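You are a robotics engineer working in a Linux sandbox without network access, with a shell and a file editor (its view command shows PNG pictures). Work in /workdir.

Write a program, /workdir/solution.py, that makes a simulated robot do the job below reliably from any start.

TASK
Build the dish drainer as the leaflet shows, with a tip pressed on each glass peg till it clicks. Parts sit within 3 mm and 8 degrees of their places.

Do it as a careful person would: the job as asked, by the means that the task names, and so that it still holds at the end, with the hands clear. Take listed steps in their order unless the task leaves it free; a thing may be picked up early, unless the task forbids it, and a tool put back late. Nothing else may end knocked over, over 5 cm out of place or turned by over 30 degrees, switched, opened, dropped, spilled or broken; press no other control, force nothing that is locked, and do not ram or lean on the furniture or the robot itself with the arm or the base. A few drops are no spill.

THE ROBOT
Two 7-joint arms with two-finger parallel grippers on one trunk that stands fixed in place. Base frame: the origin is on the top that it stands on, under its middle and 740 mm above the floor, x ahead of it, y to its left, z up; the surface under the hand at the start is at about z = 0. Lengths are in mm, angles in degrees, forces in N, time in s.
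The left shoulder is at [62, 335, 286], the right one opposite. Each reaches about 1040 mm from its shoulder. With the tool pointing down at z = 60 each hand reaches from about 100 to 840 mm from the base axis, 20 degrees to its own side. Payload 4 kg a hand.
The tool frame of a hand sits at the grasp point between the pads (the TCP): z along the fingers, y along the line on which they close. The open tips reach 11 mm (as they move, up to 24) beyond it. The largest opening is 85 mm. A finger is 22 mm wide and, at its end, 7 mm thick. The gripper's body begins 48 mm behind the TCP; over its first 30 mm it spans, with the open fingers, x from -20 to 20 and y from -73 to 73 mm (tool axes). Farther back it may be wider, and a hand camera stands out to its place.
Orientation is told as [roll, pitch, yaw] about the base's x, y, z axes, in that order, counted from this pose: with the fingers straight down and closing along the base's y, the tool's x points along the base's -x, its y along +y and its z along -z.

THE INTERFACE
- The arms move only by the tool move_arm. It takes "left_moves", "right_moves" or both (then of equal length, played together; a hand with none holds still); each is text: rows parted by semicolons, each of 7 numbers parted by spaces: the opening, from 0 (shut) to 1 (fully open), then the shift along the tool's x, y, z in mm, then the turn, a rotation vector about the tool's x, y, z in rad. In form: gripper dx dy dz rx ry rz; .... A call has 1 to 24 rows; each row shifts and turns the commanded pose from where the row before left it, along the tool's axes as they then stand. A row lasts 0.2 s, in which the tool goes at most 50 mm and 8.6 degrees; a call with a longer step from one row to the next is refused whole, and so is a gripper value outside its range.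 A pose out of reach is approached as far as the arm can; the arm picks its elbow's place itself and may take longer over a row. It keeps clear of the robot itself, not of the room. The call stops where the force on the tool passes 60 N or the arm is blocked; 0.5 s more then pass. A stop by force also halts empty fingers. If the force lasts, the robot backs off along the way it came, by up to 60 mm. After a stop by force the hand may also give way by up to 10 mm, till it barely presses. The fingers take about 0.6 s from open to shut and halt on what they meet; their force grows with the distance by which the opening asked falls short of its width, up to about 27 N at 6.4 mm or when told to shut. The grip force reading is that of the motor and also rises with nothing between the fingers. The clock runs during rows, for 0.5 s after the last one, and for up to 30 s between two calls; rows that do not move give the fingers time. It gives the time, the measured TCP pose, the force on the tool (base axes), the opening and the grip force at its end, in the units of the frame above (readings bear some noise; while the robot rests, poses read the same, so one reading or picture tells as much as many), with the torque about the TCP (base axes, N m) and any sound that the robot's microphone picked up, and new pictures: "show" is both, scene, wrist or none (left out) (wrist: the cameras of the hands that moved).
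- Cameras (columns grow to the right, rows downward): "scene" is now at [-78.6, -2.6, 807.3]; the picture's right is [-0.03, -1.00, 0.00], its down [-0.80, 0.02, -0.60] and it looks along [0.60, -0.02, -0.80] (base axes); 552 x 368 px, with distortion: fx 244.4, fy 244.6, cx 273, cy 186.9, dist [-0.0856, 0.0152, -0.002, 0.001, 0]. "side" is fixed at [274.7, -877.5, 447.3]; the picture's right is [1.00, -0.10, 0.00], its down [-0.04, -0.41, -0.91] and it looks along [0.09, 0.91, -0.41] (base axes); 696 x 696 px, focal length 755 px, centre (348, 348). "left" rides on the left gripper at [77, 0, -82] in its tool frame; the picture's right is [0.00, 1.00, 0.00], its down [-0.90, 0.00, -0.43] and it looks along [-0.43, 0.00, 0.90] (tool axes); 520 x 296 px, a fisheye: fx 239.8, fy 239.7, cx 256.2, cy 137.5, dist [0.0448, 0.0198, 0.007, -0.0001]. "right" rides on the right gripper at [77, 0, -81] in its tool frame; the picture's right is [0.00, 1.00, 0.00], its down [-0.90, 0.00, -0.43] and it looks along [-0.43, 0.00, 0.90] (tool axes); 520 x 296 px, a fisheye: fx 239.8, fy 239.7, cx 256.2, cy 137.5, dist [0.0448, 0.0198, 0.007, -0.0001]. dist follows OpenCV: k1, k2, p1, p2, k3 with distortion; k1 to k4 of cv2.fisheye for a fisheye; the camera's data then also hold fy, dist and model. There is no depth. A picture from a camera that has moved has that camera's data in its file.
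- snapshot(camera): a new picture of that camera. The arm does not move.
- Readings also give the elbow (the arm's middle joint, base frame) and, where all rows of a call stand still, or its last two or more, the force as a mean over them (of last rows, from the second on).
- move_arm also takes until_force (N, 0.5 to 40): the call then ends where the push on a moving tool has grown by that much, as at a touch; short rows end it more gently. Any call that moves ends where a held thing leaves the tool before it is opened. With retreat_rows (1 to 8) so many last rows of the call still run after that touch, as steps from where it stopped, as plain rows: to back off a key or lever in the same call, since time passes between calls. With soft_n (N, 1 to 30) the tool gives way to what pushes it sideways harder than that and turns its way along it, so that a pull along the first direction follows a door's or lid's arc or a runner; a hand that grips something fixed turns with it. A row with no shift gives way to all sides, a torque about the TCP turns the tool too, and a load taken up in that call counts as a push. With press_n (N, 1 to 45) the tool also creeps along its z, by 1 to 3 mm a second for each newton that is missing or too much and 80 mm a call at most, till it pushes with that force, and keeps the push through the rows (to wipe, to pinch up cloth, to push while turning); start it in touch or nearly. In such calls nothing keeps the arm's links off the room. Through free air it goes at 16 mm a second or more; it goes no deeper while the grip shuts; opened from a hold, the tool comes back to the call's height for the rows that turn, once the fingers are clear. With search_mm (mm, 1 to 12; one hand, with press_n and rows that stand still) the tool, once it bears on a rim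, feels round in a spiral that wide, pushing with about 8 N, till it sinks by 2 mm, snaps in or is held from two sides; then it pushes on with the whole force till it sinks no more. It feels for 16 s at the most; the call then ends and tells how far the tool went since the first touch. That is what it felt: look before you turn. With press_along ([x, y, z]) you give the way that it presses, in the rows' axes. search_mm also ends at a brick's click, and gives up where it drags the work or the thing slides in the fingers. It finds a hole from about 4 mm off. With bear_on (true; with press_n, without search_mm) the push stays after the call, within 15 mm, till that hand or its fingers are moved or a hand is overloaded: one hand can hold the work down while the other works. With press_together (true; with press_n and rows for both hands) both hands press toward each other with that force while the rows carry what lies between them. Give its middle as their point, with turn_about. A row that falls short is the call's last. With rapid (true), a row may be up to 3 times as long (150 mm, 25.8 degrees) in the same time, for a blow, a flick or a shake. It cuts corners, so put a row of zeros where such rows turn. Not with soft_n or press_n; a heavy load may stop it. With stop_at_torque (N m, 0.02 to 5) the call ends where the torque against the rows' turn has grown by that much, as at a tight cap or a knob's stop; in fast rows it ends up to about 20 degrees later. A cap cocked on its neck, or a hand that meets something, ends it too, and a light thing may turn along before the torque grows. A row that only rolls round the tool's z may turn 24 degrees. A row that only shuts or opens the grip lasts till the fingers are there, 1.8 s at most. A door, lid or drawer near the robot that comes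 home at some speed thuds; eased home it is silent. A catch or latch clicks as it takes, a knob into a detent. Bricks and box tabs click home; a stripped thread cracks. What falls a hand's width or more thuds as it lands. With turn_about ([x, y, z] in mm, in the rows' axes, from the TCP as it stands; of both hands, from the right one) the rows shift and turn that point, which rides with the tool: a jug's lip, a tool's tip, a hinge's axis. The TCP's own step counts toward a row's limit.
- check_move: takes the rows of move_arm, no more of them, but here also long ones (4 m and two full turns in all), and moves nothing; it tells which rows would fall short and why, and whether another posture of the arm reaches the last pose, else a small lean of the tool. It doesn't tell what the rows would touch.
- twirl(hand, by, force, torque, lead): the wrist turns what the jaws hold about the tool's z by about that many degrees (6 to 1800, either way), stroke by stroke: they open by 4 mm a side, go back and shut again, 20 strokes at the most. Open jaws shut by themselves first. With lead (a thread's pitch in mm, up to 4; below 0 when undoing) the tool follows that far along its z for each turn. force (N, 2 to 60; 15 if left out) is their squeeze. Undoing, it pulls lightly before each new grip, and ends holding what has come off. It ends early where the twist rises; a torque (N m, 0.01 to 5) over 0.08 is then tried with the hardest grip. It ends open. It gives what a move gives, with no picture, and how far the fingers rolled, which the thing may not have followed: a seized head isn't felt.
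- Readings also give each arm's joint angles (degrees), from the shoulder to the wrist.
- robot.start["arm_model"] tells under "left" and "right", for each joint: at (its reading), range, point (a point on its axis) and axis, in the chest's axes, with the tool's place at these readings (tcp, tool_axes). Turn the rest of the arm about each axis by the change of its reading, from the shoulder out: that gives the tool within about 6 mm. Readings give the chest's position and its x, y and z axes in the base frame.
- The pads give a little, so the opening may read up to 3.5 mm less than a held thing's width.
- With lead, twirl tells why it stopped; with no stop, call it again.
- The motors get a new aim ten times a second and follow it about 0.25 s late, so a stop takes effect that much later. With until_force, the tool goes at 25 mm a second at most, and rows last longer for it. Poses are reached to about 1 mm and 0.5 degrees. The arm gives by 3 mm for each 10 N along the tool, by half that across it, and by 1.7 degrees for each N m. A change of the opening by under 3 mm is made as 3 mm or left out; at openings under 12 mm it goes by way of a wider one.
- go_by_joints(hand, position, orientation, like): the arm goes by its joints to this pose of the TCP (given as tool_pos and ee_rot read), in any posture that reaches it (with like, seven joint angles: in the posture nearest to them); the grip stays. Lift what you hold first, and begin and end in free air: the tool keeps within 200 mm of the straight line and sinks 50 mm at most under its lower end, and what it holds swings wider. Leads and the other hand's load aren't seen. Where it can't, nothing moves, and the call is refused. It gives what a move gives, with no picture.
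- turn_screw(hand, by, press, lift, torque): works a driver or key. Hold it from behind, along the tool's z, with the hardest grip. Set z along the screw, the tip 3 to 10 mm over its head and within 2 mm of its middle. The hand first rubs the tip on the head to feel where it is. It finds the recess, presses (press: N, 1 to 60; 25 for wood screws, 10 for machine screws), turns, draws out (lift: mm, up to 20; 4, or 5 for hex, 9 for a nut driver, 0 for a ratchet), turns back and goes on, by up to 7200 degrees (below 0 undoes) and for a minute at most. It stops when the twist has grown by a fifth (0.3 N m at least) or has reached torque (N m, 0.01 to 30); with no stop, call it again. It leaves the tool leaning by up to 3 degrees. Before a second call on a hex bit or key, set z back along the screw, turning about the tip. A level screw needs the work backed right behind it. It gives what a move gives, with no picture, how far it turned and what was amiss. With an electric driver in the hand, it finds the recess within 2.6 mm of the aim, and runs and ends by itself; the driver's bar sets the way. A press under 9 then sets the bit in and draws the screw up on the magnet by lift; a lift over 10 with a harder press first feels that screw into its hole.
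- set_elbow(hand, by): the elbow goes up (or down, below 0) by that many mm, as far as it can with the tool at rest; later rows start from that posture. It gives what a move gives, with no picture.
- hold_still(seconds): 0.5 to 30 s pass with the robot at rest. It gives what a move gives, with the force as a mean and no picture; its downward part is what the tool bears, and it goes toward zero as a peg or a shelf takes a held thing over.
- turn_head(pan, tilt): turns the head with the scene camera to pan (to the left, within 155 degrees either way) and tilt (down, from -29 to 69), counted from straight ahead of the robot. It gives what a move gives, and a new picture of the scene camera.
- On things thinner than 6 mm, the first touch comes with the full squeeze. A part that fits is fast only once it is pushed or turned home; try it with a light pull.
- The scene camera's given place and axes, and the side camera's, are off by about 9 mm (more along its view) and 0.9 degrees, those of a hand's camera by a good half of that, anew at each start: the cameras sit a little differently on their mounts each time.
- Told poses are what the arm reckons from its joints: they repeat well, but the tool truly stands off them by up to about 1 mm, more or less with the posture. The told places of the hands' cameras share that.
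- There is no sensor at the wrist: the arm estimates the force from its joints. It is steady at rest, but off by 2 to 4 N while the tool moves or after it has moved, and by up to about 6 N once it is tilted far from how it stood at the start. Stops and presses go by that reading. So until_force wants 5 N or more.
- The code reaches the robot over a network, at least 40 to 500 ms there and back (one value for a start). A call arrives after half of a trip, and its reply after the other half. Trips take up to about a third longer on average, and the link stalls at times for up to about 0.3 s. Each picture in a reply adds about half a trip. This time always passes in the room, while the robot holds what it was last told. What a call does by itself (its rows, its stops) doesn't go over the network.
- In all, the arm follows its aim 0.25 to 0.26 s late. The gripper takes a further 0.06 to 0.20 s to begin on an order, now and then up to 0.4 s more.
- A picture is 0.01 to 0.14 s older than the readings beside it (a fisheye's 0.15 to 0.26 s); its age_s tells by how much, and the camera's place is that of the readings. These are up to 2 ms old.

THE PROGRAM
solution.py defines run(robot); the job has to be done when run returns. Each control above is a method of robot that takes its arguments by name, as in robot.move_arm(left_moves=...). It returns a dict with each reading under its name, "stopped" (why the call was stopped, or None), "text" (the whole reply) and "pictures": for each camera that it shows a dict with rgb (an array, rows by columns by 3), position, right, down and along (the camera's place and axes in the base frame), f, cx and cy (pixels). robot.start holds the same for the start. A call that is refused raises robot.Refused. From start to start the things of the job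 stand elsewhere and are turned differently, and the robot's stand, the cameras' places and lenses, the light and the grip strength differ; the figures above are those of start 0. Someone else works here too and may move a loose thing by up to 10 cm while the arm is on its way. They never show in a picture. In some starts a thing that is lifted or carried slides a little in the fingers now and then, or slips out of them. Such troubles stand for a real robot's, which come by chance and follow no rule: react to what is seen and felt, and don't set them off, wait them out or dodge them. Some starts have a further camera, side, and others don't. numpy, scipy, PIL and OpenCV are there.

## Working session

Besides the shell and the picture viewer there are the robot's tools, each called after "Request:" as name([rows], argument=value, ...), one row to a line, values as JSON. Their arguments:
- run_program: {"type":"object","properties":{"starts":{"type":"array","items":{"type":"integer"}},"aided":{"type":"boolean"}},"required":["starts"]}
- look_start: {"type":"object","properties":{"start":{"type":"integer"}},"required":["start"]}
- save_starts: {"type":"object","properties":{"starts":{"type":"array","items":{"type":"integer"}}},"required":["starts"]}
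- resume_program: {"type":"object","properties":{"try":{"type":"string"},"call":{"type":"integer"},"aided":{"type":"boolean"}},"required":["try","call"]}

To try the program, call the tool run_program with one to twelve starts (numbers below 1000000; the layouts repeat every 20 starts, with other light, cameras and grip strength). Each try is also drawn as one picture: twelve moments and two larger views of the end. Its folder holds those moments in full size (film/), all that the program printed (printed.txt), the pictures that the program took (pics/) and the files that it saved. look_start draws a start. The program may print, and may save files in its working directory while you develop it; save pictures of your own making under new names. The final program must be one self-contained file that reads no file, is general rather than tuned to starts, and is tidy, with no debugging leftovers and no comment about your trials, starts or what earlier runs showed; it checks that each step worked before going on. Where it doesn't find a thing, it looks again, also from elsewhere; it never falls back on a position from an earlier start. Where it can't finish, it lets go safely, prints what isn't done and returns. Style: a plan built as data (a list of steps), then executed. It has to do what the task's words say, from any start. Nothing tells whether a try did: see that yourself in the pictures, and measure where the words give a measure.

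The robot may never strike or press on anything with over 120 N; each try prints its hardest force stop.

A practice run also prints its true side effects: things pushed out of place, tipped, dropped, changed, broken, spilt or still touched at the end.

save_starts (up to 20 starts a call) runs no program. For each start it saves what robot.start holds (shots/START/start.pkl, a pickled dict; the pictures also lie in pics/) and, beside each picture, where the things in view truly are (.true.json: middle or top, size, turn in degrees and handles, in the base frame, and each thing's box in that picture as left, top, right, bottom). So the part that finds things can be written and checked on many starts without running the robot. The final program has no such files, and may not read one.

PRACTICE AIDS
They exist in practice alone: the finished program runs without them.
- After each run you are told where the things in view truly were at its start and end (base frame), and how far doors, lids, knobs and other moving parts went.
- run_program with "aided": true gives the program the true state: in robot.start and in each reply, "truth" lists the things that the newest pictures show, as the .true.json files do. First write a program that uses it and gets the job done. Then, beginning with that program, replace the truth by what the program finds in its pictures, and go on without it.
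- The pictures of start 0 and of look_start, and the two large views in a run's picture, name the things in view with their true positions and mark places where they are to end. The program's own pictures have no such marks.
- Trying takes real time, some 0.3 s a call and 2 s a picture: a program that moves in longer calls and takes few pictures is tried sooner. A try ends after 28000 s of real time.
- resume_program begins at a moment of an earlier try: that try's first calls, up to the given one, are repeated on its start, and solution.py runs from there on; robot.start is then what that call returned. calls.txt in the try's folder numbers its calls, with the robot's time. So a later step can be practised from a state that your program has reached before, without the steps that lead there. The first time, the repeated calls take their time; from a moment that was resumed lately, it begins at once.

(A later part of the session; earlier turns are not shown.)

```bash
cd /workdir && cat src/j_job.py src/f_paths.py src/g_looking.py
```

```text
# ---------------------------------------------------------------- carrying out the plan


class Builder:
    def __init__(self, robot):
        self.rig = Rig(robot)
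        self.scene = Scene(self.rig)
        self.mover = Mover(self.rig, self.scene)
        self.lookout, self.chooser, self.handler = (
            helper(self.rig, self.scene, self.mover) for helper in (Lookout, Chooser, Handler))

    def done(self, slot):
        part = self.scene.fitted(slot.name)
        return part is not None and part.home

    def undone(self):
        return [slot for slot in PLAN if not self.done(slot)]

    def carry_out(self, slot):
        """Works on one step till it is done or has failed too often."""
        setbacks = 0
        for _ in range(24):
            if self.done(slot) or setbacks > 7 or not all(map(self.scene.fitted, slot.hosts)):
                return
            try:
                self.clear_hands()
                if not self.advance(slot):
                    return
            except Setback as setback:
                setbacks += 1
                print(f"{slot.name}: {setback}")

    def advance(self, slot):
        """Does the next thing that a step needs. False if there is nothing left to try."""
        scene, fitted = self.scene, self.scene.fitted(slot.name)
        if fitted:
            self.secure(fitted)
            return True
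        goal = scene.goal(slot)
        self.lookout.glance()
        if scene.missing() and (scene.lost_near is not None or not scene.loose(slot.kind)):
            self.lookout.search(goal[:3, 3] if scene.lost_near is None else scene.lost_near)
            return bool(scene.loose(slot.kind) or scene.fitted(slot.name))
        scene.lost_near = None
        parts = sorted(scene.loose(slot.kind), key=lambda part: np.linalg.norm(part.middle - goal[:3, 3]))
        if any(self.use([part for part in parts if part.standing == standing], slot) for standing in (False, True)):
            return True
        scene.misses, self.chooser.staged = [], []
        for part in parts:
            part.lead, part.inspected = 0, False
            scene.clutter = scene.clutter[part.kind.model.at(part.T).clearance(scene.clutter[:, :3]) > 10]
        raise Setback(f"no hand gets at a {slot.kind.name}")

    def use(self, parts, slot):
        """Fits one of these parts, or first looks at it or lays it handier. False if no hand gets at any."""
        for part in parts:
            if part.lead < CLEAR_LEAD and not part.inspected:
                self.lookout.inspect(part)
                return True
            job = self.chooser.fitting(part, slot)
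            if job:
                self.handler.take(job)
                self.check(self.handler.insert(job.place, slot), job.place.arm)
                return True
        job = self.chooser.staging(parts, slot)
        if job:
            self.handler.take(job)
            self.handler.set_down(job.place)
        return bool(job)

    def secure(self, part):
        """Sees to a part that is in its slot but not known to be home."""
        if part.slot.clicks:
            self.check(part, self.handler.press_home(part))
        else:
            part.fast = True
            self.lookout.verify(part, [])

    def check(self, part, arm):
        view = arm.look()
        self.scene.locate(view)
        self.lookout.verify(part, [view])

    def review(self):
        """Looks whether all that was fitted still sits in its place."""
        try:
            self.clear_hands()
            views = self.lookout.overview()
            for part in [part for part in self.scene.parts if part.home]:
                self.lookout.verify(part, views)
        except Setback as setback:
            print(setback)

    def clear_hands(self):
        """Puts down what a hand still holds after a setback, or notes where it was lost."""
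        for arm in self.rig.arms:
            try:
                arm.check_load()
                if arm.load:
                    self.put_away(arm)
            except Slipped:
                self.scene.lost_near, arm.load = arm.T[:3, 3] * (1, 1, 0.2), None

    def put_away(self, arm):
        """Returns a load to a stand; if that fails, lays it in a free place; if that fails, lowers it where it is."""
        kind, picked, tries = arm.load.kind, arm.job.part, arm.job.tries
        arm.job = arm.job._replace(tries=tries + 1)
        for stand in self.scene.vacant(self.scene.stocked([kind]))[-1:]:
            place = tries < 2 and self.chooser.putting(arm, [stand.T], STAND_DEPTH)
            if place:
                return self.handler.put_back(place, stand)
        goals = [goal for rest in kind.handy for goal in self.chooser.free_places(picked, rest)]
        place = tries < 3 and self.chooser.putting(arm, goals + [picked.T] * (not picked.standing), 10)
        return self.handler.set_down(place) if place else self.handler.abandon(arm)

    def finish(self):
        """Empties the hands and takes them clear."""
        for action in [self.clear_hands] * 3 + [lambda arm=arm: self.mover.park(arm) for arm in self.rig.arms]:
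            try:
                action()
            except Setback as setback:
                print(setback)


def run(robot):
    builder = Builder(robot)
    try:
        builder.lookout.prepare()
        for _ in range(3):
            for slot in builder.undone():
                builder.carry_out(slot)
            builder.review()
            if not builder.undone():
                break
    except Setback as setback:
        print(setback)
    builder.finish()
    undone = [slot.name for slot in builder.undone()]
    print("Not done: " + ", ".join(undone) if undone else "The dish drainer is built.")
# ---------------------------------------------------------------- choosing postures and travelling between them

# A path is a list of tool poses, each with the fingers' opening there.
Option = namedtuple("Option", "path cost")
Reach = namedtuple("Reach", "arm path joints cost")
FINGER_ROOM, HAND_ROOM, ARM_ROOM, TRAVEL_ROOM, POT_BERTH = 0.7, 3.0, 15.0, 18.0, 100.0
TRAVEL_HEIGHTS, MAKESHIFT_HEIGHTS = (120.0, 165.0, 235.0), (60.0, 85.0)
SIDESTEPS = sorted(itertools.product((0, 25, -25), repeat=2), key=np.linalg.norm)


def raised(T, by):
    return shift(z=by) @ T


def backed(T, by):
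    return T @ shift(z=-by)


def hand_room(path, solids):
    """Spare room round the hand along a path; below zero where it would touch."""
    stops = [path[0]]
    for (start, _), (end, opening) in zip(path, path[1:]):
        count = int(gap_between(start, end)[0] / 12) + 1
        stops += [(start + (end - start) * (k + 1) / count, opening) for k in range(count)]
    room = np.inf
    for T, opening in sorted(stops, key=lambda stop: stop[0][2, 3]):
        fingers, rest = hand_balls(opening)
        balls = np.vstack([fingers + (0, 0, 0, FINGER_ROOM), rest + (0, 0, 0, HAND_ROOM)])
        room = min(room, ball_gap(balls_at(T, balls), solids))
        if room < 0:
            break
    return room


def roomy(options, solids, least=0.0):
    """The options that the hand has room for, the tight ones made dearer."""
    rooms = [hand_room(option.path, solids) for option in options]
    return [Option(path, cost + 0.6 / (1 + room)) for (path, cost), room in zip(options, rooms) if room >= least]


class Mover:
    """Finds postures that an arm can take without touching anything, and brings it there."""

    def __init__(self, rig, scene):
        self.rig, self.scene = rig, scene

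    def reach(self, arm, options, start):
        """The cheapest way for an arm to follow one of the options, coming from a posture; or None."""
        if not options:
            return None
        kin, solids = arm.kin, self.scene.obstacles(apart_from=arm)
        seeds = np.array([kin.seeds(option.path[0][0]) for option in options])
        tries = seeds.shape[1]
        joints, good, strain, stages = seeds.reshape(-1, 7), True, 0, []
        for k in range(len(options[0].path)):
            targets = np.repeat([option.path[k][0] for option in options], tries, 0)
            joints, reached = kin.solve(targets, joints, *((0.0, 6) if k else (0.5, 24)))
            good, strain = good & reached, np.maximum(strain, kin.strain(joints)[0])
            stages.append(joints)
        stages = np.stack(stages, 1)
        costs = np.repeat([option.cost for option in options], tries) + strain + 0.25 * abs(stages[:, 0] - start).max(1)
        for k in sorted(np.nonzero(good)[0], key=lambda k: costs[k]):
            if all(ball_gap(kin.link_balls(points), solids) > ARM_ROOM for points in kin.forward(stages[k])[0]):
                return Reach(arm, options[k // tries].path, stages[k], costs[k])
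        return None

    def reaches(self, options):
        """The way of each empty hand to follow one of the options, the cheapest first."""
        found = [self.reach(arm, options, arm.joints) for arm in self.rig.arms if arm.load is None]
        return sorted(filter(None, found), key=lambda reach: reach.cost + self.changeover(reach.arm))

    def carried(self, arm):
        """The hand and its load as balls in the tool's frame."""
        balls = list(hand_balls(arm.opening))
        if arm.load:
            balls.append(balls_at(arm.load.T, arm.load.kind.skin))
        return np.vstack(balls)

    def swing_is_clear(self, arm, start, end, room):
        count = int(np.degrees(abs(end - start).max()) / 5) + 4
        points, _, tools = arm.kin.forward(np.linspace(start, end, count))
        other = as_solids(self.rig.other(arm).balls())
        solids = Model.joined([self.scene.obstacles(), other])
        around = Model.joined([self.scene.obstacles(apart_from=arm), other])
        hand = self.carried(arm)
        return all(ball_gap(balls_at(tool, hand), solids) > room and ball_gap(arm.kin.link_balls(p), around) > 5
                   for p, tool in zip(points, tools))

    def heights(self, arm, T, joints):
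        """This pose and higher ones, each with its posture; of those only the high ones, if there are any.
        Where the hand is close to something, the higher ones also lie a step away from that."""
        hand, solids = self.carried(arm), self.scene.obstacles()
        around = Model.joined([solids, as_solids(self.rig.other(arm).balls())])
        balls = balls_at(T, hand)
        lowest = (balls[:, 2] - balls[:, 3]).min()
        result = [(T, joints)]
        for levels in (TRAVEL_HEIGHTS, MAKESHIFT_HEIGHTS):
            for higher in (raised(T, level - lowest) for level in levels if level > lowest + 10):
                asides = np.array([shift(*step) @ higher for step in SIDESTEPS])
                found, reached = arm.kin.solve(asides, np.tile(result[-1][1], (len(asides), 1)), rounds=10)
                if not reached[0] or ball_gap(balls_at(higher, hand_balls(arm.opening)[1]), solids) < 0:
                    break
                k = max(np.nonzero(reached)[0],
                        key=lambda k: min(ball_gap(balls_at(asides[k], hand), around), TRAVEL_ROOM + 4))
                result.append((asides[k], found[k]))
            if len(result) > 1:
                return result[1:] if lowest < TRAVEL_HEIGHTS[0] - 10 else result
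        return result

    def route(self, arm, T, joints):
        """A pose to rise to, postures to swing through, and the pose to come down from."""
        ends = sorted(itertools.product(self.heights(arm, arm.T, arm.joints), self.heights(arm, T, joints)),
                      key=lambda pair: pair[0][0][2, 3] + pair[1][0][2, 3])
        for room in (TRAVEL_ROOM, TRAVEL_ROOM / 3):
            for (up, start), (down, end) in ends:
                if self.swing_is_clear(arm, start, end, room):
                    return up, [start, *self.detour(arm, start, end, room), end], down
            for (up, start), (down, end) in (ends[-1], ends[0]):
                for share in (0.5, 0.2, 0.8):
                    via = start + share * (end - start)
                    via[1:6] = np.radians([5, np.degrees(via[2]) / 2, 85, 0, 80])
                    if self.swing_is_clear(arm, start, via, room) and self.swing_is_clear(arm, via, end, room):
                        return up, [start, via, end], down
        raise Setback(f"the {arm.name} arm has no free way to its goal")

    def detour(self, arm, start, end, room):
        """A posture to swing by, if a tip would else be carried over the pot, which is too deep for the fingers."""
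        pots = self.scene.loose(POT)
        if not (pots and arm.load and arm.load.kind is TIP):
            return []

        def berths(*postures):
            way = np.vstack([np.linspace(a, b, 25) for a, b in zip(postures, postures[1:])])
            return np.linalg.norm(arm.kin.forward(way)[2][:, :2, 3] - pots[0].middle[:2], axis=1)

        direct = berths(start, end)
        least = min(POT_BERTH, direct[0] - 10, direct[-1] - 10)
        if direct.min() > least:
            return []
        seed = np.linspace(start, end, 25)[direct.argmin()]
        T = arm.kin.forward(seed[None])[2][0]
        aims = np.array([pose((*pots[0].middle[:2] + radius * turn(Z, yaw)[:2, 0], T[2, 3]), T[:3, :3])
                         for radius in (130, 180) for yaw in range(0, 360, 20)])
        vias, reached = arm.kin.solve(aims, np.tile(seed, (len(aims), 1)), rounds=12)
        for via in sorted(vias[reached], key=lambda via: np.linalg.norm(via - start) + np.linalg.norm(end - via)):
            if berths(start, via, end).min() > least and all(
                    self.swing_is_clear(arm, *leg, room) for leg in ((start, via), (via, end))):
                return [via]
        return []

    def stages(self, arm, start, end):
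        """Cuts a joint move into pieces that each keep near to a straight line."""
        places = arm.kin.forward(np.linspace(start, end, 9))[2][:, :3, 3]
        astray = np.linalg.norm(places - np.linspace(places[0], places[-1], 9), axis=1).max()
        if astray < 130 and places[:, 2].min() > min(places[0, 2], places[-1, 2]) - 30:
            return [end]
        return self.stages(arm, start, (start + end) / 2) + self.stages(arm, (start + end) / 2, end)

    def go(self, reach):
        """Brings an arm to the start of its path, with the other one out of the way."""
        self.park(self.rig.other(reach.arm))
        self.travel(reach.arm, reach.path[0][0], reach.joints[0])

    def travel(self, arm, T, joints):
        """Brings the tool to a pose in free air, in the given posture."""
        up, postures, down = self.route(arm, T, joints)
        self.climb(arm, up)
        steps = [q for a, b in zip(postures, postures[1:]) for q in self.stages(arm, a, b)]
        for q in steps[:-1]:
            self.swing(arm, q, arm.kin.forward(q[None])[2][0])
        self.swing(arm, steps[-1], down)
        if down is not T:
            self.expect(arm, arm.glide(raised(T, down[2, 3] - T[2, 3]), T))
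        if max(gap_between(arm.T, T)) > 6:
            raise Setback(f"the {arm.name} arm fell short of its goal")

    def swing(self, arm, joints, T):
        """By the joints to a pose; if the robot refuses that, by rows along the same way."""
        try:
            stopped = arm.swing(joints, T)
        except Setback:
            stopped = arm.glide(*arm.kin.forward(np.linspace(arm.joints, joints, 7)[1:-1])[2], T, until_force=20)
        self.expect(arm, stopped)

    def expect(self, arm, stopped):
        """Checks a move through free air."""
        arm.check_load()
        if stopped:
            raise Setback(f"the {arm.name} arm was stopped: {stopped}")

    def climb(self, arm, T):
        """Straight up to a pose's height, then over to it."""
        if T[2, 3] > arm.T[2, 3] + 1:
            self.expect(arm, arm.glide(raised(arm.aim, T[2, 3] - arm.aim[2, 3]), T))

    def set_fingers(self, arm, opening):
        """Opens or narrows an empty hand, higher up if it has no room for that here."""
        if hand_room([(arm.T, max(opening, arm.opening))], self.scene.obstacles()) < 5:
            self.climb(arm, self.heights(arm, arm.T, arm.joints)[:2][-1][0])
        if abs(arm.opening - opening) > 1.5:
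            arm.grip(opening)

    def parking(self, arm):
        return np.radians([10 * arm.kin.sense * np.sign(arm.kin.foot[1]), -18, 0, 72, 0, 58, 0])

    def parked(self, arm):
        return abs(arm.joints - self.parking(arm)).max() < 0.3

    def changeover(self, arm):
        """The cost of getting the other arm out of this one's way."""
        return 0 if self.parked(self.rig.other(arm)) else 0.4

    def park(self, arm):
        if not self.parked(arm):
            self.travel(arm, arm.kin.forward(self.parking(arm)[None])[2][0], self.parking(arm))
# ---------------------------------------------------------------- looking about

CAMERA_AT, CAMERA_LOOKS = np.array([77, 0, -82]), np.array([-0.43, 0, 0.9])
HEAD_TURNS = [(0, 55), (25, 55), (-25, 55), (0, 40), (45, 45), (-45, 45)]
CALIBRATION_VIEWS = [(180, 15), (180, 35), (180, -12), (110, 10), (250, 10), (140, 30), (220, 30), (60, 15)]


def aimed(spot, distance, yaw, pitch):
    """The tool's pose that shows a spot in the middle of the hand's camera."""
    axes = (turn(Z, yaw) @ turn(Y, pitch) @ HAND_DOWN)[:3, :3]
    return pose(spot - axes @ (CAMERA_AT + distance * CAMERA_LOOKS), axes)


class Lookout:
    """Finds the kit, sets the cameras right, and searches for parts."""

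    def __init__(self, rig, scene, mover):
        self.rig, self.scene, self.mover = rig, scene, mover
        self.unseen, self.visits = np.zeros((0, 3)), []

    def kit_bodies(self):
        return [Body(TRAY, [self.scene.kit]), Body(BOARD, [self.scene.kit])]

    def find_kit(self):
        for pan, tilt in HEAD_TURNS:
            view = self.rig.head_view(pan, tilt)
            self.scene.kit = Frame(match_kit(view, placed(view.robot)), (20, 20, 0.5), (0.05, 0.05, 3))
            sight = self.scene.sight(view, self.kit_bodies())
            if agreement(fit([sight], view.chain, (6, 4, 2), 2.0)) > 0.55:
                self.scene.parts = self.scene.stocked()
                return
        raise Setback("the tray was not found")

    def calibrate(self, arm):
        """Finds how the hand's camera sits on the hand, from several views of the tray. Returns the views."""
        views, first = [], all(other.mount is None for other in self.rig.arms)
        self.mover.set_fingers(arm, FULL_OPENING)
        for yaw, pitch in CALIBRATION_VIEWS:
            path = [(aimed(carry(self.scene.kit.T, (0, 0, 25)), 270, yaw, pitch), FULL_OPENING)]
            reach = self.mover.reach(arm, roomy([Option(path, 0)], self.scene.obstacles()), arm.joints)
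            if reach is None:
                continue
            self.mover.go(reach)
            views.append(arm.look())
            if len(views) >= 4 and self.fit_camera(arm, views, first):
                return views
        raise Setback(f"the {arm.name} hand's camera could not be set right")

    def fit_camera(self, arm, views, first):
        start = match_kit(views[0], placed(views[0].robot)) if first else self.scene.kit.T
        kit = Frame(start, (15, 15, 1.5) if first else 0.6, (0.07, 0.07, 3) if first else 0.1)
        arm.mount.T = arm.mount.expected.copy()
        tray, board = Body(TRAY, [kit]), Body(BOARD, [kit])
        sights = [Sight(view, [tray, view.robot[0]], [board] + view.robot[1:]) for view in views]
        fit(sights, [kit, arm.mount], (14, 12, 8, 6), 5.0)
        edges = fit(sights, [kit, arm.mount] + [view.chain[0] for view in views], (4, 3, 2, 2))
        if agreement(edges) < 0.65:
            return False
        if first:
            self.scene.kit = Frame(kit.T)
            self.scene.parts = self.scene.stocked()
        arm.error = self.scene.kit.T @ inverse(kit.T)
        for view in views:
            view.chain[0].T = view.chain[0].expected = arm.error @ view.chain[0].T
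        return True

    def view_of(self, spot, distance):
        """A view of a spot by the hand that has it easiest, from a side from which it was not seen lately."""
        sides = [unit(eye - spot) for seen, eye in self.visits if np.linalg.norm(seen - spot) < 50][-3:]
        options = []
        for yaw, pitch, more in itertools.product(range(0, 360, 45), (18, -5, 40, -20), (0, 70)):
            T = aimed(spot, distance + more, yaw, pitch)
            stale = sum(max(0, 1 - np.linalg.norm(unit(carry(T, CAMERA_AT) - spot) - side) / 0.6) for side in sides)
            if self.shows(T, spot):
                options.append(Option([(T, FULL_OPENING)], 0.01 * abs(pitch - 18) + more / 100 + 3 * stale))
        for reach in self.mover.reaches(roomy(options, self.scene.obstacles(), TRAVEL_ROOM)):
            self.visits.append((spot, carry(reach.path[0][0], CAMERA_AT)))
            try:
                self.mover.set_fingers(reach.arm, FULL_OPENING)
                self.mover.go(reach)
            except Setback:
                continue
            return reach.arm.look()
        return None

    def shows(self, T, spot):
        """Whether nothing that is known stands in the line of sight."""
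        eye = carry(T, CAMERA_AT)
        return self.scene.obstacles().cast(eye, unit(spot - eye)[None])[0][0] > np.linalg.norm(spot - eye) - 50

    def take_in(self, view):
        self.scene.update(view)
        eye = view.T[:3, 3]
        distance = np.linalg.norm(self.unseen - eye, axis=1)
        free = placed(self.scene.sight(view, []).others).cast(eye, unit(self.unseen - eye))[0] > distance - 15
        self.unseen = self.unseen[~(free & view.inside(view.pixels(self.unseen), 12) & (distance < 460))]

    def table_spots(self):
        spots = carry(self.scene.kit.T, level_grid((-380, 200), (-680, 700), 30, 40).reshape(-1, 3))
        fixed = Model.joined([ROOM.at(self.scene.kit.T), TRUNK] + [arm.kin.column() for arm in self.rig.arms])
        return spots[(fixed.clearance(spots) > 10) & (spots[:, 0] > 0)]

    def next_spot(self, near, visited):
        """Where a missing part was glimpsed, or else the unseen stretch of the table that is nearest to a spot."""
        def promise(hint):
            visits = sum(np.linalg.norm(hint.spot - spot) < 60 for spot in visited)
            known = [part.kind.model.at(part.T) for part in self.scene.parts if part.kind.colour == hint.colour]
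            if len(self.scene.clutter) and hint.colour != TEAL:
                known.append(as_solids(self.scene.clutter))
            room = Model.joined(known).clearance(hint.spot[None])[0] if known else 60
            return hint.weight * 0.35 ** visits * np.clip(room / 40, 0.1, 1)

        colours = [kind.colour for kind in self.scene.missing()]
        best = max((hint for hint in self.scene.hints if hint.colour in colours), key=promise, default=None)
        if best and promise(best) > 0.2:
            return best.spot
        if not len(self.unseen):
            self.unseen = self.table_spots()
        weight = np.exp(-np.linalg.norm(self.unseen - near, axis=1) / 150)
        apart = np.linalg.norm(self.unseen[:, None] - self.unseen, axis=2)
        best = (np.exp(-(apart / 130) ** 2) @ weight).argmax()
        spot, self.unseen = self.unseen[best], self.unseen[apart[best] > 60]
        return spot

    def search(self, near, views=(), limit=24):
        """Looks over the table, outward from a spot, till every part is accounted for."""
        self.unseen, visited = self.table_spots(), []
        for view in views:
            self.take_in(view)
        while self.scene.missing() and len(visited) < limit:
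            spot = self.next_spot(near, visited)
            view = self.view_of(spot, 260)
            visited.append(spot)
            if view:
                self.take_in(view)
        self.scene.hints, self.scene.lost_near = [], None

    def inspect(self, part):
        """Close looks at a part, from other sides while it is not clear how it lies."""
        spot = part.middle
        for _ in range(3):
            view = self.view_of(spot, 190)
            if view:
                self.scene.update(view, part)
            part = next((other for other in self.scene.loose(part.kind)
                         if np.linalg.norm(other.middle - spot) < 0.4 * part.kind.size), None)
            if part is None or part.lead >= CLEAR_LEAD:
                break
        if part:
            part.lead = max(part.lead, 0)
            part.inspected = True

    def glance(self):
        """Checks from the head that the pot, which a hand could knock over, has not been moved."""
        for part in self.scene.loose(POT):
            middle = (part.middle + self.scene.kit.T[:3, 3]) / 2
            view = self.rig.head_view(round(np.degrees(np.arctan2(middle[1], middle[0] + 150))), 58)
            if agreement(fit([self.scene.sight(view, self.kit_bodies())], view.chain, (8, 4, 2), 2.0)) > 0.45:
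                self.scene.check_pot(view)

    def verify(self, part, views):
        """Marks a fitted part as home if it is seen seated. A doubt is settled by views from other sides."""
        views, slot, part.home = list(views), part.slot, False
        self.visits += [(part.middle, view.T[:3, 3]) for view in views]
        for more in (True, True, False):
            off = views and self.scene.misfit(part, views)
            if off and off[0] < SEATED and off[1] < 6:
                part.chain[0], part.home = Part.in_slot(slot, self.scene.goal(slot)).chain[0], part.fast
                self.scene.refine(part, views)
                return
            view = more and self.view_of(carry(part.T, (0, 0, part.kind.hull[:, 2].max() - 10)), 180)
            if view:
                self.scene.locate(view)
                views.append(view)
        if not off:
            self.scene.forget(part)
        elif not slot.clicks:
            part.slot = None
        raise Setback(f"the {slot.kind.name} is not seen seated")

    def overview(self):
        """Views of the whole drainer from a few sides."""
        views = [view for view in (self.view_of(carry(self.scene.kit.T, (0, 0, 70)), 260) for _ in range(3)) if view]
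        for view in views:
            self.scene.locate(view)
        return views

    def prepare(self):
        self.find_kit()
        arms = sorted(self.rig.arms, key=lambda arm: -arm.kin.foot[1])
        views = [view for arm in arms for view in self.calibrate(arm)]
        self.search(carry(self.scene.kit.T, (-180, 0, 30)), views)
```

```bash
cd /workdir && cat src/e_scene.py
```

```text
# ---------------------------------------------------------------- what is where

SKY = np.array([0, 0, 1e5])
CLOSE, IN_RANGE, IN_SIGHT = 230.0, 400.0, 560.0
PRESENT, CLEAR_LEAD = 0.5, 0.25
Hint = namedtuple("Hint", "spot colour weight")


def hinged(T, about, mm, degrees):
    """A chain of frames for a pose, whose first frame is free about another pose."""
    return [Frame(about, mm, degrees), Frame(inverse(about) @ T)]


def ground_under(points, solids):
    """The height of the topmost solid at each point's place."""
    rays = unit(points * (1, 1, 0) - SKY)
    return (SKY[2] + solids.cast(SKY, rays)[0] * rays[:, 2]).clip(0, 130)


def settled(kind, rest, T, solids):
    """The pose in which a part comes to lie on the solids near this one, on that side, leaning if it must."""
    middle, heading = carry(T, kind.middle), T[:3, :3] @ rest[0, :3]
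    T = pose(middle, axes_along(Z, heading)) @ rest
    points = carry(T, kind.hull) - middle
    core = carry(T, kind.hull.clip(kind.hull.min(0) + 2.5, kind.hull.max(0) - 2.5))
    need = ground_under(core, solids) - (points + middle)[:, 2]
    lean = (-0.3, 0.3) if kind.size > 50 else (0, 0)
    lift, a, b = linprog([1, 0, 0], -np.column_stack([np.ones(len(points)), points[:, :2]]), -need,
                         bounds=[(None, None), lean, lean]).x
    return shift(*middle + lift * Z) @ from_twist([0, 0, 0, b, -a, 0]) @ shift(*-middle) @ T


def tally(hits):
    """What speaks for a pose: its confirmed edges, less something for those that were looked for."""
    return hits.sum() - len(hits) / 3


def level_grid(xs, ys, z, step):
    return np.stack(np.meshgrid(np.arange(*xs, step), np.arange(*ys, step), [z], indexing="ij"), -1)[:, :, 0] * 1.0


def match_kit(view, hiding, step=6):
    """The kit's rough pose from its look from above, and how well that matches."""
    def signs(rgb):
        rgb = rgb + 8.0
        return np.float32(np.stack([2 * np.log(rgb[..., 2] / rgb[..., 0]).clip(-0.7, 0.3),
                                    np.log(rgb.mean(-1)).clip(4.3, 6)], -1))

    spots = level_grid((-210, 150), (-460, 460), TRAY_FLOOR, step)
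    pattern = signs(expected_colours(Model.joined([KIT, TABLE]), SKY, unit(spots - SKY).reshape(-1, 3)))
    pattern = ((pattern - pattern.mean(0)) / pattern.std(0)).reshape(*spots.shape[:2], 2)
    area, eye = level_grid((-300, 1000), (-1000, 1000), TRAY_FLOOR, step), view.T[:3, 3]
    pixels = view.pixels(area)
    shown = view.inside(pixels) & (hiding.cast(eye, unit(area - eye).reshape(-1, 3))[1] < 0).reshape(area.shape[:2])
    seen = signs(view.colours(pixels))
    seen = np.float32((seen - seen[shown].mean(0)) / seen[shown].std(0) * shown[..., None])
    found = []
    for yaw in range(-45, 46, 3):
        cells = np.float32((carry(turn(Z, yaw), area) - area[0, 0]) / step)
        turned = cv2.remap(seen, cells[..., 1], cells[..., 0], cv2.INTER_LINEAR)
        scores = cv2.matchTemplate(turned, pattern, cv2.TM_CCORR)
        place = area[np.unravel_index(scores.argmax(), scores.shape)] - spots[0, 0]
        found.append((scores.max(), turn(Z, yaw) @ shift(*place)))
    return max(found, key=lambda pair: pair[0])[1]


class Part:
    """One part. Its chain ends in its pose, and the first frame tells how freely that may be set right.
    Its lead tells by how much this pose has beaten others in the views so far."""

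    def __init__(self, kind, chain, seen_from=0.0, standing=False, slot=None):
        self.kind, self.chain, self.seen_from, self.standing, self.slot = kind, chain, seen_from, standing, slot
        self.lead, self.inspected, self.fast, self.home = float(standing), False, False, False

    @classmethod
    def lying(cls, kind, T, view=None, play=1):
        middle, lean = carry(T, kind.middle), 0.5 * play
        return cls(kind, hinged(T, shift(*middle), (8, 8, 0.3 * play), (lean, lean, 15)),
                   np.linalg.norm(middle - view.T[:3, 3]) if view else np.inf)

    @classmethod
    def in_stand(cls, kind, T):
        degrees = {PEG: (1, 1, 0.1), HOOP: (2.5, 0.3, 0.5), DIVIDER: (0.4, 2, 1.5)}[kind]
        return cls(kind, hinged(T, T, (1.5, 1.5, 0.3), degrees), standing=True)

    @classmethod
    def in_slot(cls, slot, T, play=0.2):
        degrees = {PEG: 1, TIP: 1.5, HOOP: (2.5, 0.3, 0.3), DIVIDER: (0.5, 1.5, 1)}.get(slot.kind, 0.3)
        aside = 2 if slot.clicks else 0.5
        chain = hinged(T, T, (aside, aside, play), np.multiply(degrees, max(play / 2, 1)))
        return cls(slot.kind, chain, standing=True, slot=slot)

    @classmethod
    def held(cls, kind, T, grasp, play=1):
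        """A part between the fingers; its chain starts at the tool."""
        pinch = shift(z=finger_end(grasp.width) - 10)
        swing = 1.5 * (min(play, 1) if kind is TIP else play)
        roll = 0.25 if kind is DIVIDER else 0.5
        return cls(kind, hinged(T, pinch, (1.2 * play, 0.3, 0.7 * play), (grasp.play, swing, roll)))

    @property
    def T(self):
        return chained(self.chain)

    @property
    def middle(self):
        return carry(self.T, self.kind.middle)

    @property
    def body(self):
        return Body(self.kind.model, self.chain)

    def lies_at(self, T, mm, degrees):
        return (np.linalg.norm(self.middle - carry(T, self.kind.middle)) < mm
                and gap_between(self.kind.nearest(self.T, T), T)[1] < degrees)


class Scene:
    """The kit, the parts, and whatever else was seen on the table."""

    def __init__(self, rig):
        self.rig, self.kit, self.parts = rig, None, []
        self.clutter, self.hints, self.misses, self.lost_near = np.zeros((0, 4)), [], [], None

    def forget(self, part):
        self.parts.remove(part)
        self.lost_near = part.middle

    def loose(self, kind=None):
        return [part for part in self.parts if part.slot is None and kind in (None, part.kind)]

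    def missing(self):
        """The kinds of which not all parts are accounted for."""
        known = [part.kind for part in self.parts + [arm.load for arm in self.rig.arms if arm.load]]
        return [kind for kind in KINDS if known.count(kind) < kind.count]

    def stocked(self, kinds=KINDS):
        """The parts that come in stands, as they are when none has been taken."""
        return [Part.in_stand(kind, self.kit.T @ shift(*xy, MAT_TOP)) for kind in kinds for xy in STANDS.get(kind, ())]

    def vacant(self, parts):
        """Those of these parts in whose place none stands yet."""
        return [part for part in parts
                if not any(other.kind is part.kind and other.lies_at(part.T, 15, 30) for other in self.parts)]

    def niches(self, kind):
        """A part of this kind for each vacant stand or slot that it may have dropped into."""
        return self.vacant(self.stocked([kind]) + [Part.in_slot(slot, self.goal(slot), 3) for slot in PLAN
                                                   if slot.kind is kind and all(map(self.fitted, slot.hosts))])

    def supports(self, without=()):
        """What a part can lie on."""
        return Model.joined([KIT.at(self.kit.T), TABLE.at(self.kit.T)] + [
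            part.kind.model.at(part.T) for part in self.parts if part.slot and part not in without])

    def obstacles(self, without=(), apart_from=None):
        return Model.joined(
            [KIT.at(self.kit.T), TABLE.at(self.kit.T), ROOM.at(self.kit.T), TRUNK]
            + ([as_solids(self.clutter)] if len(self.clutter) else [])
            + [arm.kin.column() for arm in self.rig.arms if arm is not apart_from]
            + [part.kind.model.at(part.T) for part in self.parts if part not in without])

    def sight(self, view, bodies):
        """These bodies in a view, with all else that it shows."""
        others = [Body(model, [self.kit]) for model in (TRAY, BOARD, TABLE, ROOM)] + [Body(TRUNK, [])]
        others += [part.body for part in self.parts] + view.robot
        return Sight(view, bodies, [other for other in others if not any(
            other.model is body.model and other.chain[-1:] == body.chain[-1:] for body in bodies)])

    def refine(self, part, views, reaches=(5, 3, 2)):
        return fit([self.sight(view, [part.body]) for view in views], part.chain[:1], reaches, 2.0)

    def locate(self, view, hosts=()):
        """Sets right where a view was taken from, by the tray and its rails, and how these parts stand in it."""
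        rails = [part for part in self.parts if part.home and part.kind is RAIL and part not in hosts]
        bodies = [Body(UNFENCED_TRAY, [self.kit])] + [part.body for part in (*hosts, *rails)]
        fit([self.sight(view, bodies)], view.chain[:1] + [host.chain[0] for host in hosts], (6, 3, 2), 2.0)

    def shown(self, view, part, points):
        """Which of these points of a part nothing else hides from a view."""
        eye = view.T[:3, 3]
        distance = placed(self.sight(view, [part.body]).others).cast(eye, unit(points - eye))[0]
        return view.inside(view.pixels(points), 1) & (distance > np.linalg.norm(points - eye, axis=1) - 4)

    def visible(self, view, part):
        return self.shown(view, part, carry(part.T, part.kind.hull)).mean()

    def check_pot(self, view):
        """Gives up the pot's place if a view, however far or partial, shows other colours there."""
        for part in self.loose(POT):
            points = part.middle + 0.65 * (carry(part.T, POT.skin[:, :3]) - part.middle)
            red, green, _ = view.colours(view.pixels(points)).T
            if np.mean(self.shown(view, part, points) & (green + 3 < 1.05 * red)) > 0.22:
                self.forget(part)

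    def misfit(self, part, views):
        """How far, in mm and degrees, the views show a part to be from its seat; None if they do not show it."""
        goal = self.goal(part.slot)
        for start in (part.T, goal @ shift(z=part.slot.depth / 2), goal @ shift(z=part.slot.depth)):
            trial = Part.in_slot(part.slot, start, 4)
            trial.chain[-1] = part.chain[-1]
            if agreement(self.refine(trial, views), 1.2) > PRESENT:
                part.chain[0] = trial.chain[0]
                off = twist_of(inverse(goal) @ part.kind.nearest(part.T, goal))
                return carry(from_twist(off), part.kind.foot)[:, 2].max(), np.degrees(np.hypot(*off[3:5]))
        return None

    def confirm(self, part, view, least=PRESENT):
        """Fits a part to the view if that shows it where it is thought to be. A hoop has much play in its holes."""
        frame, before = part.chain[0], part.chain[0].T
        for reaches in [(5, 3, 2)] + [(14, 9, 5, 3, 2)] * (part.kind is HOOP):
            share = agreement(self.refine(part, [view], reaches), 1.2)
            if share > least and not (part.standing and gap_between(frame.expected, frame.T)[1] > 12):
                return True
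            frame.T = before
        return False

    def fitted(self, name):
        return next((part for part in self.parts if part.slot and part.slot.name == name), None)

    def hosts(self, slot):
        """The fitted parts that take a slot's part."""
        return [part for part in map(self.fitted, slot.hosts) if part]

    def goal(self, slot):
        """Where a slot's part belongs, going by the tray and by the parts that take it."""
        T, hosts = self.kit.T @ slot.place, self.hosts(slot)
        if not hosts:
            return T
        points = carry(T, slot.kind.hull)
        due = [self.kit.T @ host.slot.place for host in hosts]
        moved = np.array([carry(host.kind.nearest(host.T, D) @ inverse(D), points) for host, D in zip(hosts, due)])
        nearest = np.argmin([host.kind.model.at(D).clearance(points) for host, D in zip(hosts, due)], 0)
        moved = moved[nearest, np.arange(len(points))]
        spin = Rotation.align_vectors(moved - moved.mean(0), points - points.mean(0))[0].as_matrix()
        return pose(moved.mean(0), spin) @ shift(*-points.mean(0)) @ T

    def update(self, view, study=None):
        """Checks the parts that lie about against a view, and finds missing ones. Doubtful ones are studied afresh."""
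        self.check_pot(view)
        for part in self.loose():
            distance, before = np.linalg.norm(part.middle - view.T[:3, 3]), part.chain[0].T
            if part is not study and (part.standing or distance > IN_RANGE or self.visible(view, part) < 0.75):
                continue
            if not self.confirm(part, view):
                self.forget(part)
            elif not part.standing and (part is study or part.lead < CLEAR_LEAD and distance < CLOSE):
                self.restudy(part, view)
            elif distance > part.seen_from > 0:
                part.chain[0].T = before
        for kind in self.missing():
            for part in self.niches(kind):
                if (kind in self.missing() and np.linalg.norm(part.middle - view.T[:3, 3]) < IN_RANGE
                        and self.visible(view, part) > 0.45 and self.confirm(part, view, 0.65)):
                    self.parts.append(part)
        if self.missing():
            self.discover(view)

    def restudy(self, part, view):
        """Weighs a part's pose against the other ways in which it might lie there."""
        self.parts.remove(part)
        ground = Ground(view, placed(self.sight(view, []).others))
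        evidence = ground.evidence(part.kind.colour)
        around = cv2.dilate(np.uint8(ground.silhouette(part.kind, part.T)), np.ones((21, 21)))
        patch = ground.largest_patch(evidence * around)[0]
        part.seen_from = np.linalg.norm(part.middle - view.T[:3, 3])
        best = None if patch is None else self.explain(Matcher(ground, evidence, patch), [part.kind], part)
        self.parts.append(best or part)

    def discover(self, view):
        """Adds the parts that explain the view's stray patches of colour; notes patches that want a better look."""
        ground = Ground(view, placed(self.sight(view, []).others))
        self.note_clutter(ground)
        for colour in (TEAL, BAMBOO, CREAM):
            evidence = ground.evidence(colour)
            for _ in range(8 if colour == TEAL else 4):
                kinds = [kind for kind in self.missing() if kind.colour == colour]
                patch, area, spot = ground.largest_patch(evidence) if kinds else (None, 0, None)
                if area < (70 if colour == TEAL else 450):
                    break
                kinds = [kind for kind in kinds if area < 1.5 * kind.size ** 2]
                in_range = np.linalg.norm(spot - view.T[:3, 3]) < IN_RANGE
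                part = in_range and self.explain(Matcher(ground, evidence, patch), kinds)
                if part:
                    self.parts.append(part)
                    patch = cv2.dilate(np.uint8(ground.silhouette(part.kind, part.T)), np.ones((5, 5))) > 0
                elif kinds:
                    self.hints.append(Hint(spot, colour, min(area / 200 if colour == TEAL else area / 2000, 1)))
                evidence[patch] = 0

    def candidates(self, matcher, kinds):
        """Parts fitted to a patch in the ways that its outline suggests: lying on the supports and,
        if that does not fit well, propped on something unknown."""
        view, supports = matcher.view, self.supports()
        guesses = sorted(((score, kind, rest, T) for kind in kinds for rest in kind.rests
                          for score, T in matcher.guesses(kind, rest, supports)), key=lambda guess: -guess[0])
        lying, hoops = {}, []
        for score, kind, rest, T in guesses[:8]:
            if score < max(0.65 * guesses[0][0], 0.25 * matcher.evidence[matcher.patch].sum()):
                break
            if self.shown(view, Part(kind, [Frame(T)]), carry(T, kind.tinted)).mean() > 0.7:
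                hoops += [T] * (kind is HOOP)
                lying.update([self.lay(kind, rest, T, view, supports)])
            elif not lying:
                break
        if not lying or any(hits.sum() > 0.8 * max(len(hits), 12) for hits in lying.values()):
            return list(lying)
        starts = [(part.kind, part.T) for part in lying if part.kind is not HOOP]
        starts += [(HOOP, start) for T in hoops[:1] for start in self.swung(T, view, supports)]
        least = max(tally(hits) + 0.15 * len(hits) + 10 for hits in lying.values())
        propped = [self.prop(kind, T, view, supports) for kind, T in starts]
        return list(lying) + [part for part, hits in propped if tally(hits) > least]

    def explain(self, matcher, kinds, former=None):
        """The part that best accounts for a patch, or None. One that was there before has a head start."""
        tried = []
        for part in [former] * bool(former) + self.candidates(matcher, kinds):
            hits = self.refine(part, [matcher.view], (2,))[0].confirmed()
            likeness = matcher.likeness(part)
            if part is former or hits.sum() > PRESENT * max(len(hits), 12) and likeness > 0:
                tried.append((part, likeness, hits))
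        if not tried:
            return None
        many = min(max(len(hits) for *_, hits in tried) + 1, 120)
        first = tried[0][0]
        weight = min(1, (CLOSE / first.seen_from) ** 2) * self.visible(matcher.view, first) ** 3
        ratings = {part: weight * (likeness + 0.4 * (2 * hits.sum() - len(hits)) / many)
                   + (min(former.lead, CLEAR_LEAD) if former and part.lies_at(former.T, 5, 25) else 0)
                   for part, likeness, hits in tried}
        best = max(ratings, key=ratings.get)
        rivals = [rating for part, rating in ratings.items()
                  if not (part.kind is best.kind and part.lies_at(best.T, 5, 25))]
        best.inspected = bool(former) and former.inspected
        best.lead = ratings[best] - max(rivals + [0.5 * weight])
        return best

    def lay(self, kind, rest, T, view, supports):
        """A part fitted to a view as it lies on the supports, and which of its edges are confirmed."""
        for reaches in ((6, 4), (2,)):
            part = Part.lying(kind, settled(kind, rest, T, supports), view)
            hits, T = self.refine(part, [view], reaches)[0].confirmed(), part.T
        return part, hits

    def prop(self, kind, T, view, supports):
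        """The same for a part that may lean and stand at any height, but not inside the supports."""
        part = Part.lying(kind, T, view, play=12)
        self.refine(part, [view], (8, 5, 3, 2))
        sunk = max(-supports.clearance(carry(part.T, kind.hull)).min(), 0)
        part = Part.lying(kind, shift(*sunk * unit(view.T[:3, 3] - part.middle)) @ part.T, view, play=2)
        return part, self.refine(part, [view], (2,))[0].confirmed()

    def swung(self, T, view, supports):
        """A hoop's colour tells only where its sleeve is. These are the likeliest poses of its legs about that."""
        level = pose(carry(T, (0, 0, HOOP_BAR)), axes_along(Z, T[:3, 0]))
        sleeves = [Frame(level @ turn(Y, tilt), 20, (0.1, 20, 20)) for tilt in (0, 22, -22)]
        shares = [agreement(fit([self.sight(view, [Body(SLEEVE, [sleeve])])], [sleeve], (10, 6, 3, 2), 2.0), 0.6)
                  for sleeve in sleeves]
        if max(shares) < 0.6:
            return []
        poses = [sleeves[np.argmax(shares)].T @ turn(X, roll) @ shift(z=-HOOP_BAR) for roll in range(0, 360, 8)]
        parts = [Part.lying(HOOP, T, play=6) for T in poses if supports.clearance(carry(T, HOOP.hull)).min() > -8]
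        parts.sort(key=lambda part: -tally(self.refine(part, [view], (5,))[0].confirmed(1.5)))
        return [part.T for part in parts[:2]]

    def note_clutter(self, ground):
        """Things that are no part of the kit, told by their red, become obstacles."""
        row, column = np.nonzero(ground.shrunk(ground.evidence(RED) > 0, 3))
        if len(row):
            spots = ground.view.on_level(np.column_stack([column, row]), 16)
            self.clutter = balls_round(thinned(np.vstack([self.clutter[:, :3], spots]), 25), 20)


class Ground:
    """What a view shows where it should show the bare tray, board or table, or at least nothing teal."""

    def __init__(self, view, scene):
        self.view = view
        pixels = np.stack(np.meshgrid(*(np.arange(1, n + 2, 3) for n in view.size)), -1)
        distance, index, _ = scene.cast(view.T[:3, 3], view.rays(pixels).reshape(-1, 3))
        self.distance, index = (cv2.resize(np.float32(layer.reshape(pixels.shape[:2])), None, fx=3, fy=3,
                                           interpolation=cv2.INTER_NEAREST)[:view.size[1], :view.size[0]]
                                for layer in (distance, index))
        tray, kit = len(TRAY.kind), len(KIT.kind)
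        red, green, _ = scene.colour[np.int32(index)].transpose(2, 0, 1)
        self.open = self.shrunk((index >= 0) & (red > np.maximum(green - 10, 40)), 5) & (self.distance < IN_SIGHT)
        self.bare = self.shrunk(index <= kit, 5) & self.open
        self.tray, self.rim = (~self.shrunk(~where, 5) for where in ((index >= 0) & (index < tray), index == tray))
        self.mat, self.table = index == tray + 1, ~self.shrunk(index != kit, 5)
        self.red, self.green, self.blue = np.log(view.smooth + 6).transpose(2, 0, 1)

    @staticmethod
    def shrunk(mask, size):
        return cv2.erode(np.uint8(mask), np.ones((size, size))) > 0

    @staticmethod
    def excess(values, where, usual, spread):
        """By how much the values stand out from those round about on a surface."""
        level = usual
        for limit in (4 * spread, spread):
            weight = np.float32(where & (abs(values - level) < limit))
            total, count = (cv2.blur(cv2.blur(layer, (45, 45)), (45, 45)) for layer in (values * weight, weight))
            level = (total + 0.01 * usual) / (count + 0.01)
        return values - level

    def drilled(self):
        """Above zero round small dark holes on the table, by which a rail shows where its colour does not."""
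        ring = cv2.circle(np.zeros((13, 13), np.uint8), (6, 6), 6, 1)
        holes = (cv2.erode(self.green, ring) - self.green > 0.45) & self.table & self.bare
        if not holes.any():
            return -1.0
        radius = int(9 * self.view.focal[0] / np.median(self.distance[holes]))
        disc = cv2.getStructuringElement(cv2.MORPH_ELLIPSE, (2 * radius + 1,) * 2)
        return np.where(cv2.erode(cv2.dilate(np.uint8(holes), disc, iterations=3), disc, iterations=2), 0.03, -1.0)

    def evidence(self, colour):
        """For each pixel, from -1 to 1, whether it has this colour; 0 where the view cannot tell."""
        yellow = self.green - self.blue
        if colour == TEAL:
            score = (self.green - self.red - 0.17) / 0.1
            beside = ~self.shrunk(~self.shrunk(score > 1, 4), 17)
            score = np.maximum(score, np.where(beside, (np.median(self.green) - 1.25 - self.green) / 0.15, -1))
        elif colour == RED:
            score = np.minimum(self.red - self.green - 0.6, self.red - cv2.blur(self.red, (15, 15)) + 0.4) / 0.1
        else:
            over_wood = self.excess(yellow, self.table & self.bare, 0.36, 0.06)
            if colour == BAMBOO:
                score = np.where(self.table, np.maximum(over_wood - 0.075, self.drilled()), yellow - 0.33) / 0.04
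                score = np.minimum(score, (self.red - self.green) / 0.05) * ~self.rim
            else:
                usual = np.median(self.green[self.mat]) if self.mat.any() else 5.0
                over_mat = self.excess(self.green, self.mat, usual, 0.12)
                score = np.where(self.table, (-over_wood - 0.14) / 0.04, (over_mat - 0.18) / 0.08)
                score = np.minimum(score, (self.red - self.green + 0.1) / 0.05) * ~self.tray
        return np.float32(score.clip(-1, 1) * (self.open if colour == TEAL else self.bare))

    def silhouette(self, kind, T):
        return outline_mask(self.view.pixels(carry(T, kind.tinted)), self.open.shape) > 0

    def largest_patch(self, evidence):
        """The largest patch that speaks for a colour: its pixels, its area in square mm and its place."""
        solid = cv2.morphologyEx(np.uint8(evidence > 0), cv2.MORPH_OPEN, np.ones((4, 4)))
        bridged = cv2.dilate(solid, np.ones((3, 3))) | cv2.dilate(solid, np.ones((15, 15))) & self.rim
        count, labels = cv2.connectedComponents(bridged)
        labels = labels * solid
        scale = np.where(solid, self.distance / self.view.focal[0], 0)
        areas = np.bincount(labels.ravel(), scale.ravel() ** 2, count)
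        if count < 2:
            return None, 0, None
        patch = labels == areas.argmax()
        return patch, areas.max(), self.view.on_level(np.argwhere(patch).mean(0)[::-1], 30)


def outline_mask(pixels, shape):
    corners = cv2.convexHull(np.int32(np.round(16 * pixels)))
    return cv2.fillConvexPoly(np.zeros(shape, np.float32), corners, 1.0, shift=4)


class Matcher:
    """Slides a part's silhouette over a patch of colour."""

    def __init__(self, ground, evidence, patch):
        self.ground, self.view, self.evidence, self.patch = ground, ground.view, evidence, patch
        pixels = np.argwhere(patch)[:, ::-1]
        self.centre, self.span = pixels.mean(0), np.ptp(pixels, axis=0).max()

    def likeness(self, part):
        """How much of the patch a part accounts for, by its colour and by light that falls mostly from above."""
        covered = self.ground.silhouette(part.kind, part.T) & self.ground.open
        model = part.kind.model.at(part.T)
        distance, index, normal = model.cast(self.view.T[:3, 3], self.view.rays(np.argwhere(covered)[:, ::-1]))
        shown = distance < self.ground.distance[covered] + 3
        if shown.sum() < 20:
            return 0.0
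        tone = model.colour[index[shown], 1] / part.kind.colour[1]
        terms = np.column_stack([tone, tone[:, None] * normal[shown], tone < 0.4])
        light = np.array([0.4, 0, 0, 0.6, 0])
        seen = self.view.smooth[covered][shown, 1]
        seen = seen / max(np.median(seen / np.maximum(terms @ light, 0.05)), 1)
        damping = len(terms) * np.diag([0.03] * 4 + [0.01])
        light += np.linalg.solve(terms.T @ terms + damping, terms.T @ (seen - terms @ light))
        misfit = np.minimum(((seen - terms @ light) / 0.2) ** 2, 1)
        return (np.where(tone < 0.4, 1, self.evidence[covered][shown]) - misfit).sum() / self.patch.sum()

    def guesses(self, kind, rest, supports):
        """The best places for a part that lies this way, each with its score."""
        tinted = carry(rest, kind.tinted)
        middle = (tinted.min(0) + tinted.max(0)) / 2
        height = middle[2] - carry(rest, kind.hull)[:, 2].min()
        level = height + MAT_TOP
        for _ in range(2):
            level = height + min(ground_under(self.view.on_level(self.centre[None], level), supports)[0], 45)
        spot = self.view.on_level(self.centre, level)
        if self.patch.sum() < 0.3 * self.ground.silhouette(kind, shift(*spot - middle) @ rest).sum():
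            return []
        per_mm = self.view.focal[0] / np.linalg.norm(spot - self.view.T[:3, 3])
        stride = max(1, int(np.ptp(tinted, axis=0).min() * per_mm / 7))
        coarse, play = cv2.blur(self.evidence, (stride, stride)), self.span // (3 * stride) + 3

        def match(yaw):
            T = shift(*spot) @ turn(Z, yaw) @ shift(*-middle) @ rest
            cells = self.view.pixels(carry(T, kind.tinted)) / stride
            low = np.floor(cells.min(0))
            size = np.int32(cells.max(0) - low) + 2
            window = np.stack(np.meshgrid(*(np.arange(-play, n + play) for n in size)), -1) + low
            scores = cv2.matchTemplate(cv2.remap(coarse, np.float32(window * stride), None, cv2.INTER_NEAREST),
                                       outline_mask(cells - low, size[::-1]), cv2.TM_CCORR)
            slid = (np.array(np.unravel_index(scores.argmax(), scores.shape))[::-1] - play) * stride
            return scores.max() * stride ** 2, yaw, shift(*self.view.on_level(self.centre + slid, level) - spot) @ T

        on_axis = abs(rest[2, 2]) > 0.9
        if on_axis and kind.round:
            return [match(0)[::2]]
        best = max(match(yaw) for yaw in range(0, 180 if on_axis else 360, 20))
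        for step in (10, 5, 2.5, 1.25)[:4 if kind.size > 50 else 1]:
            best = max(best, match(best[1] - step), match(best[1] + step))
        others = () if on_axis else (180,) if kind.size > 50 else range(60, 360, 60)
        return [best[::2]] + [match(best[1] + more)[::2] for more in others]
```

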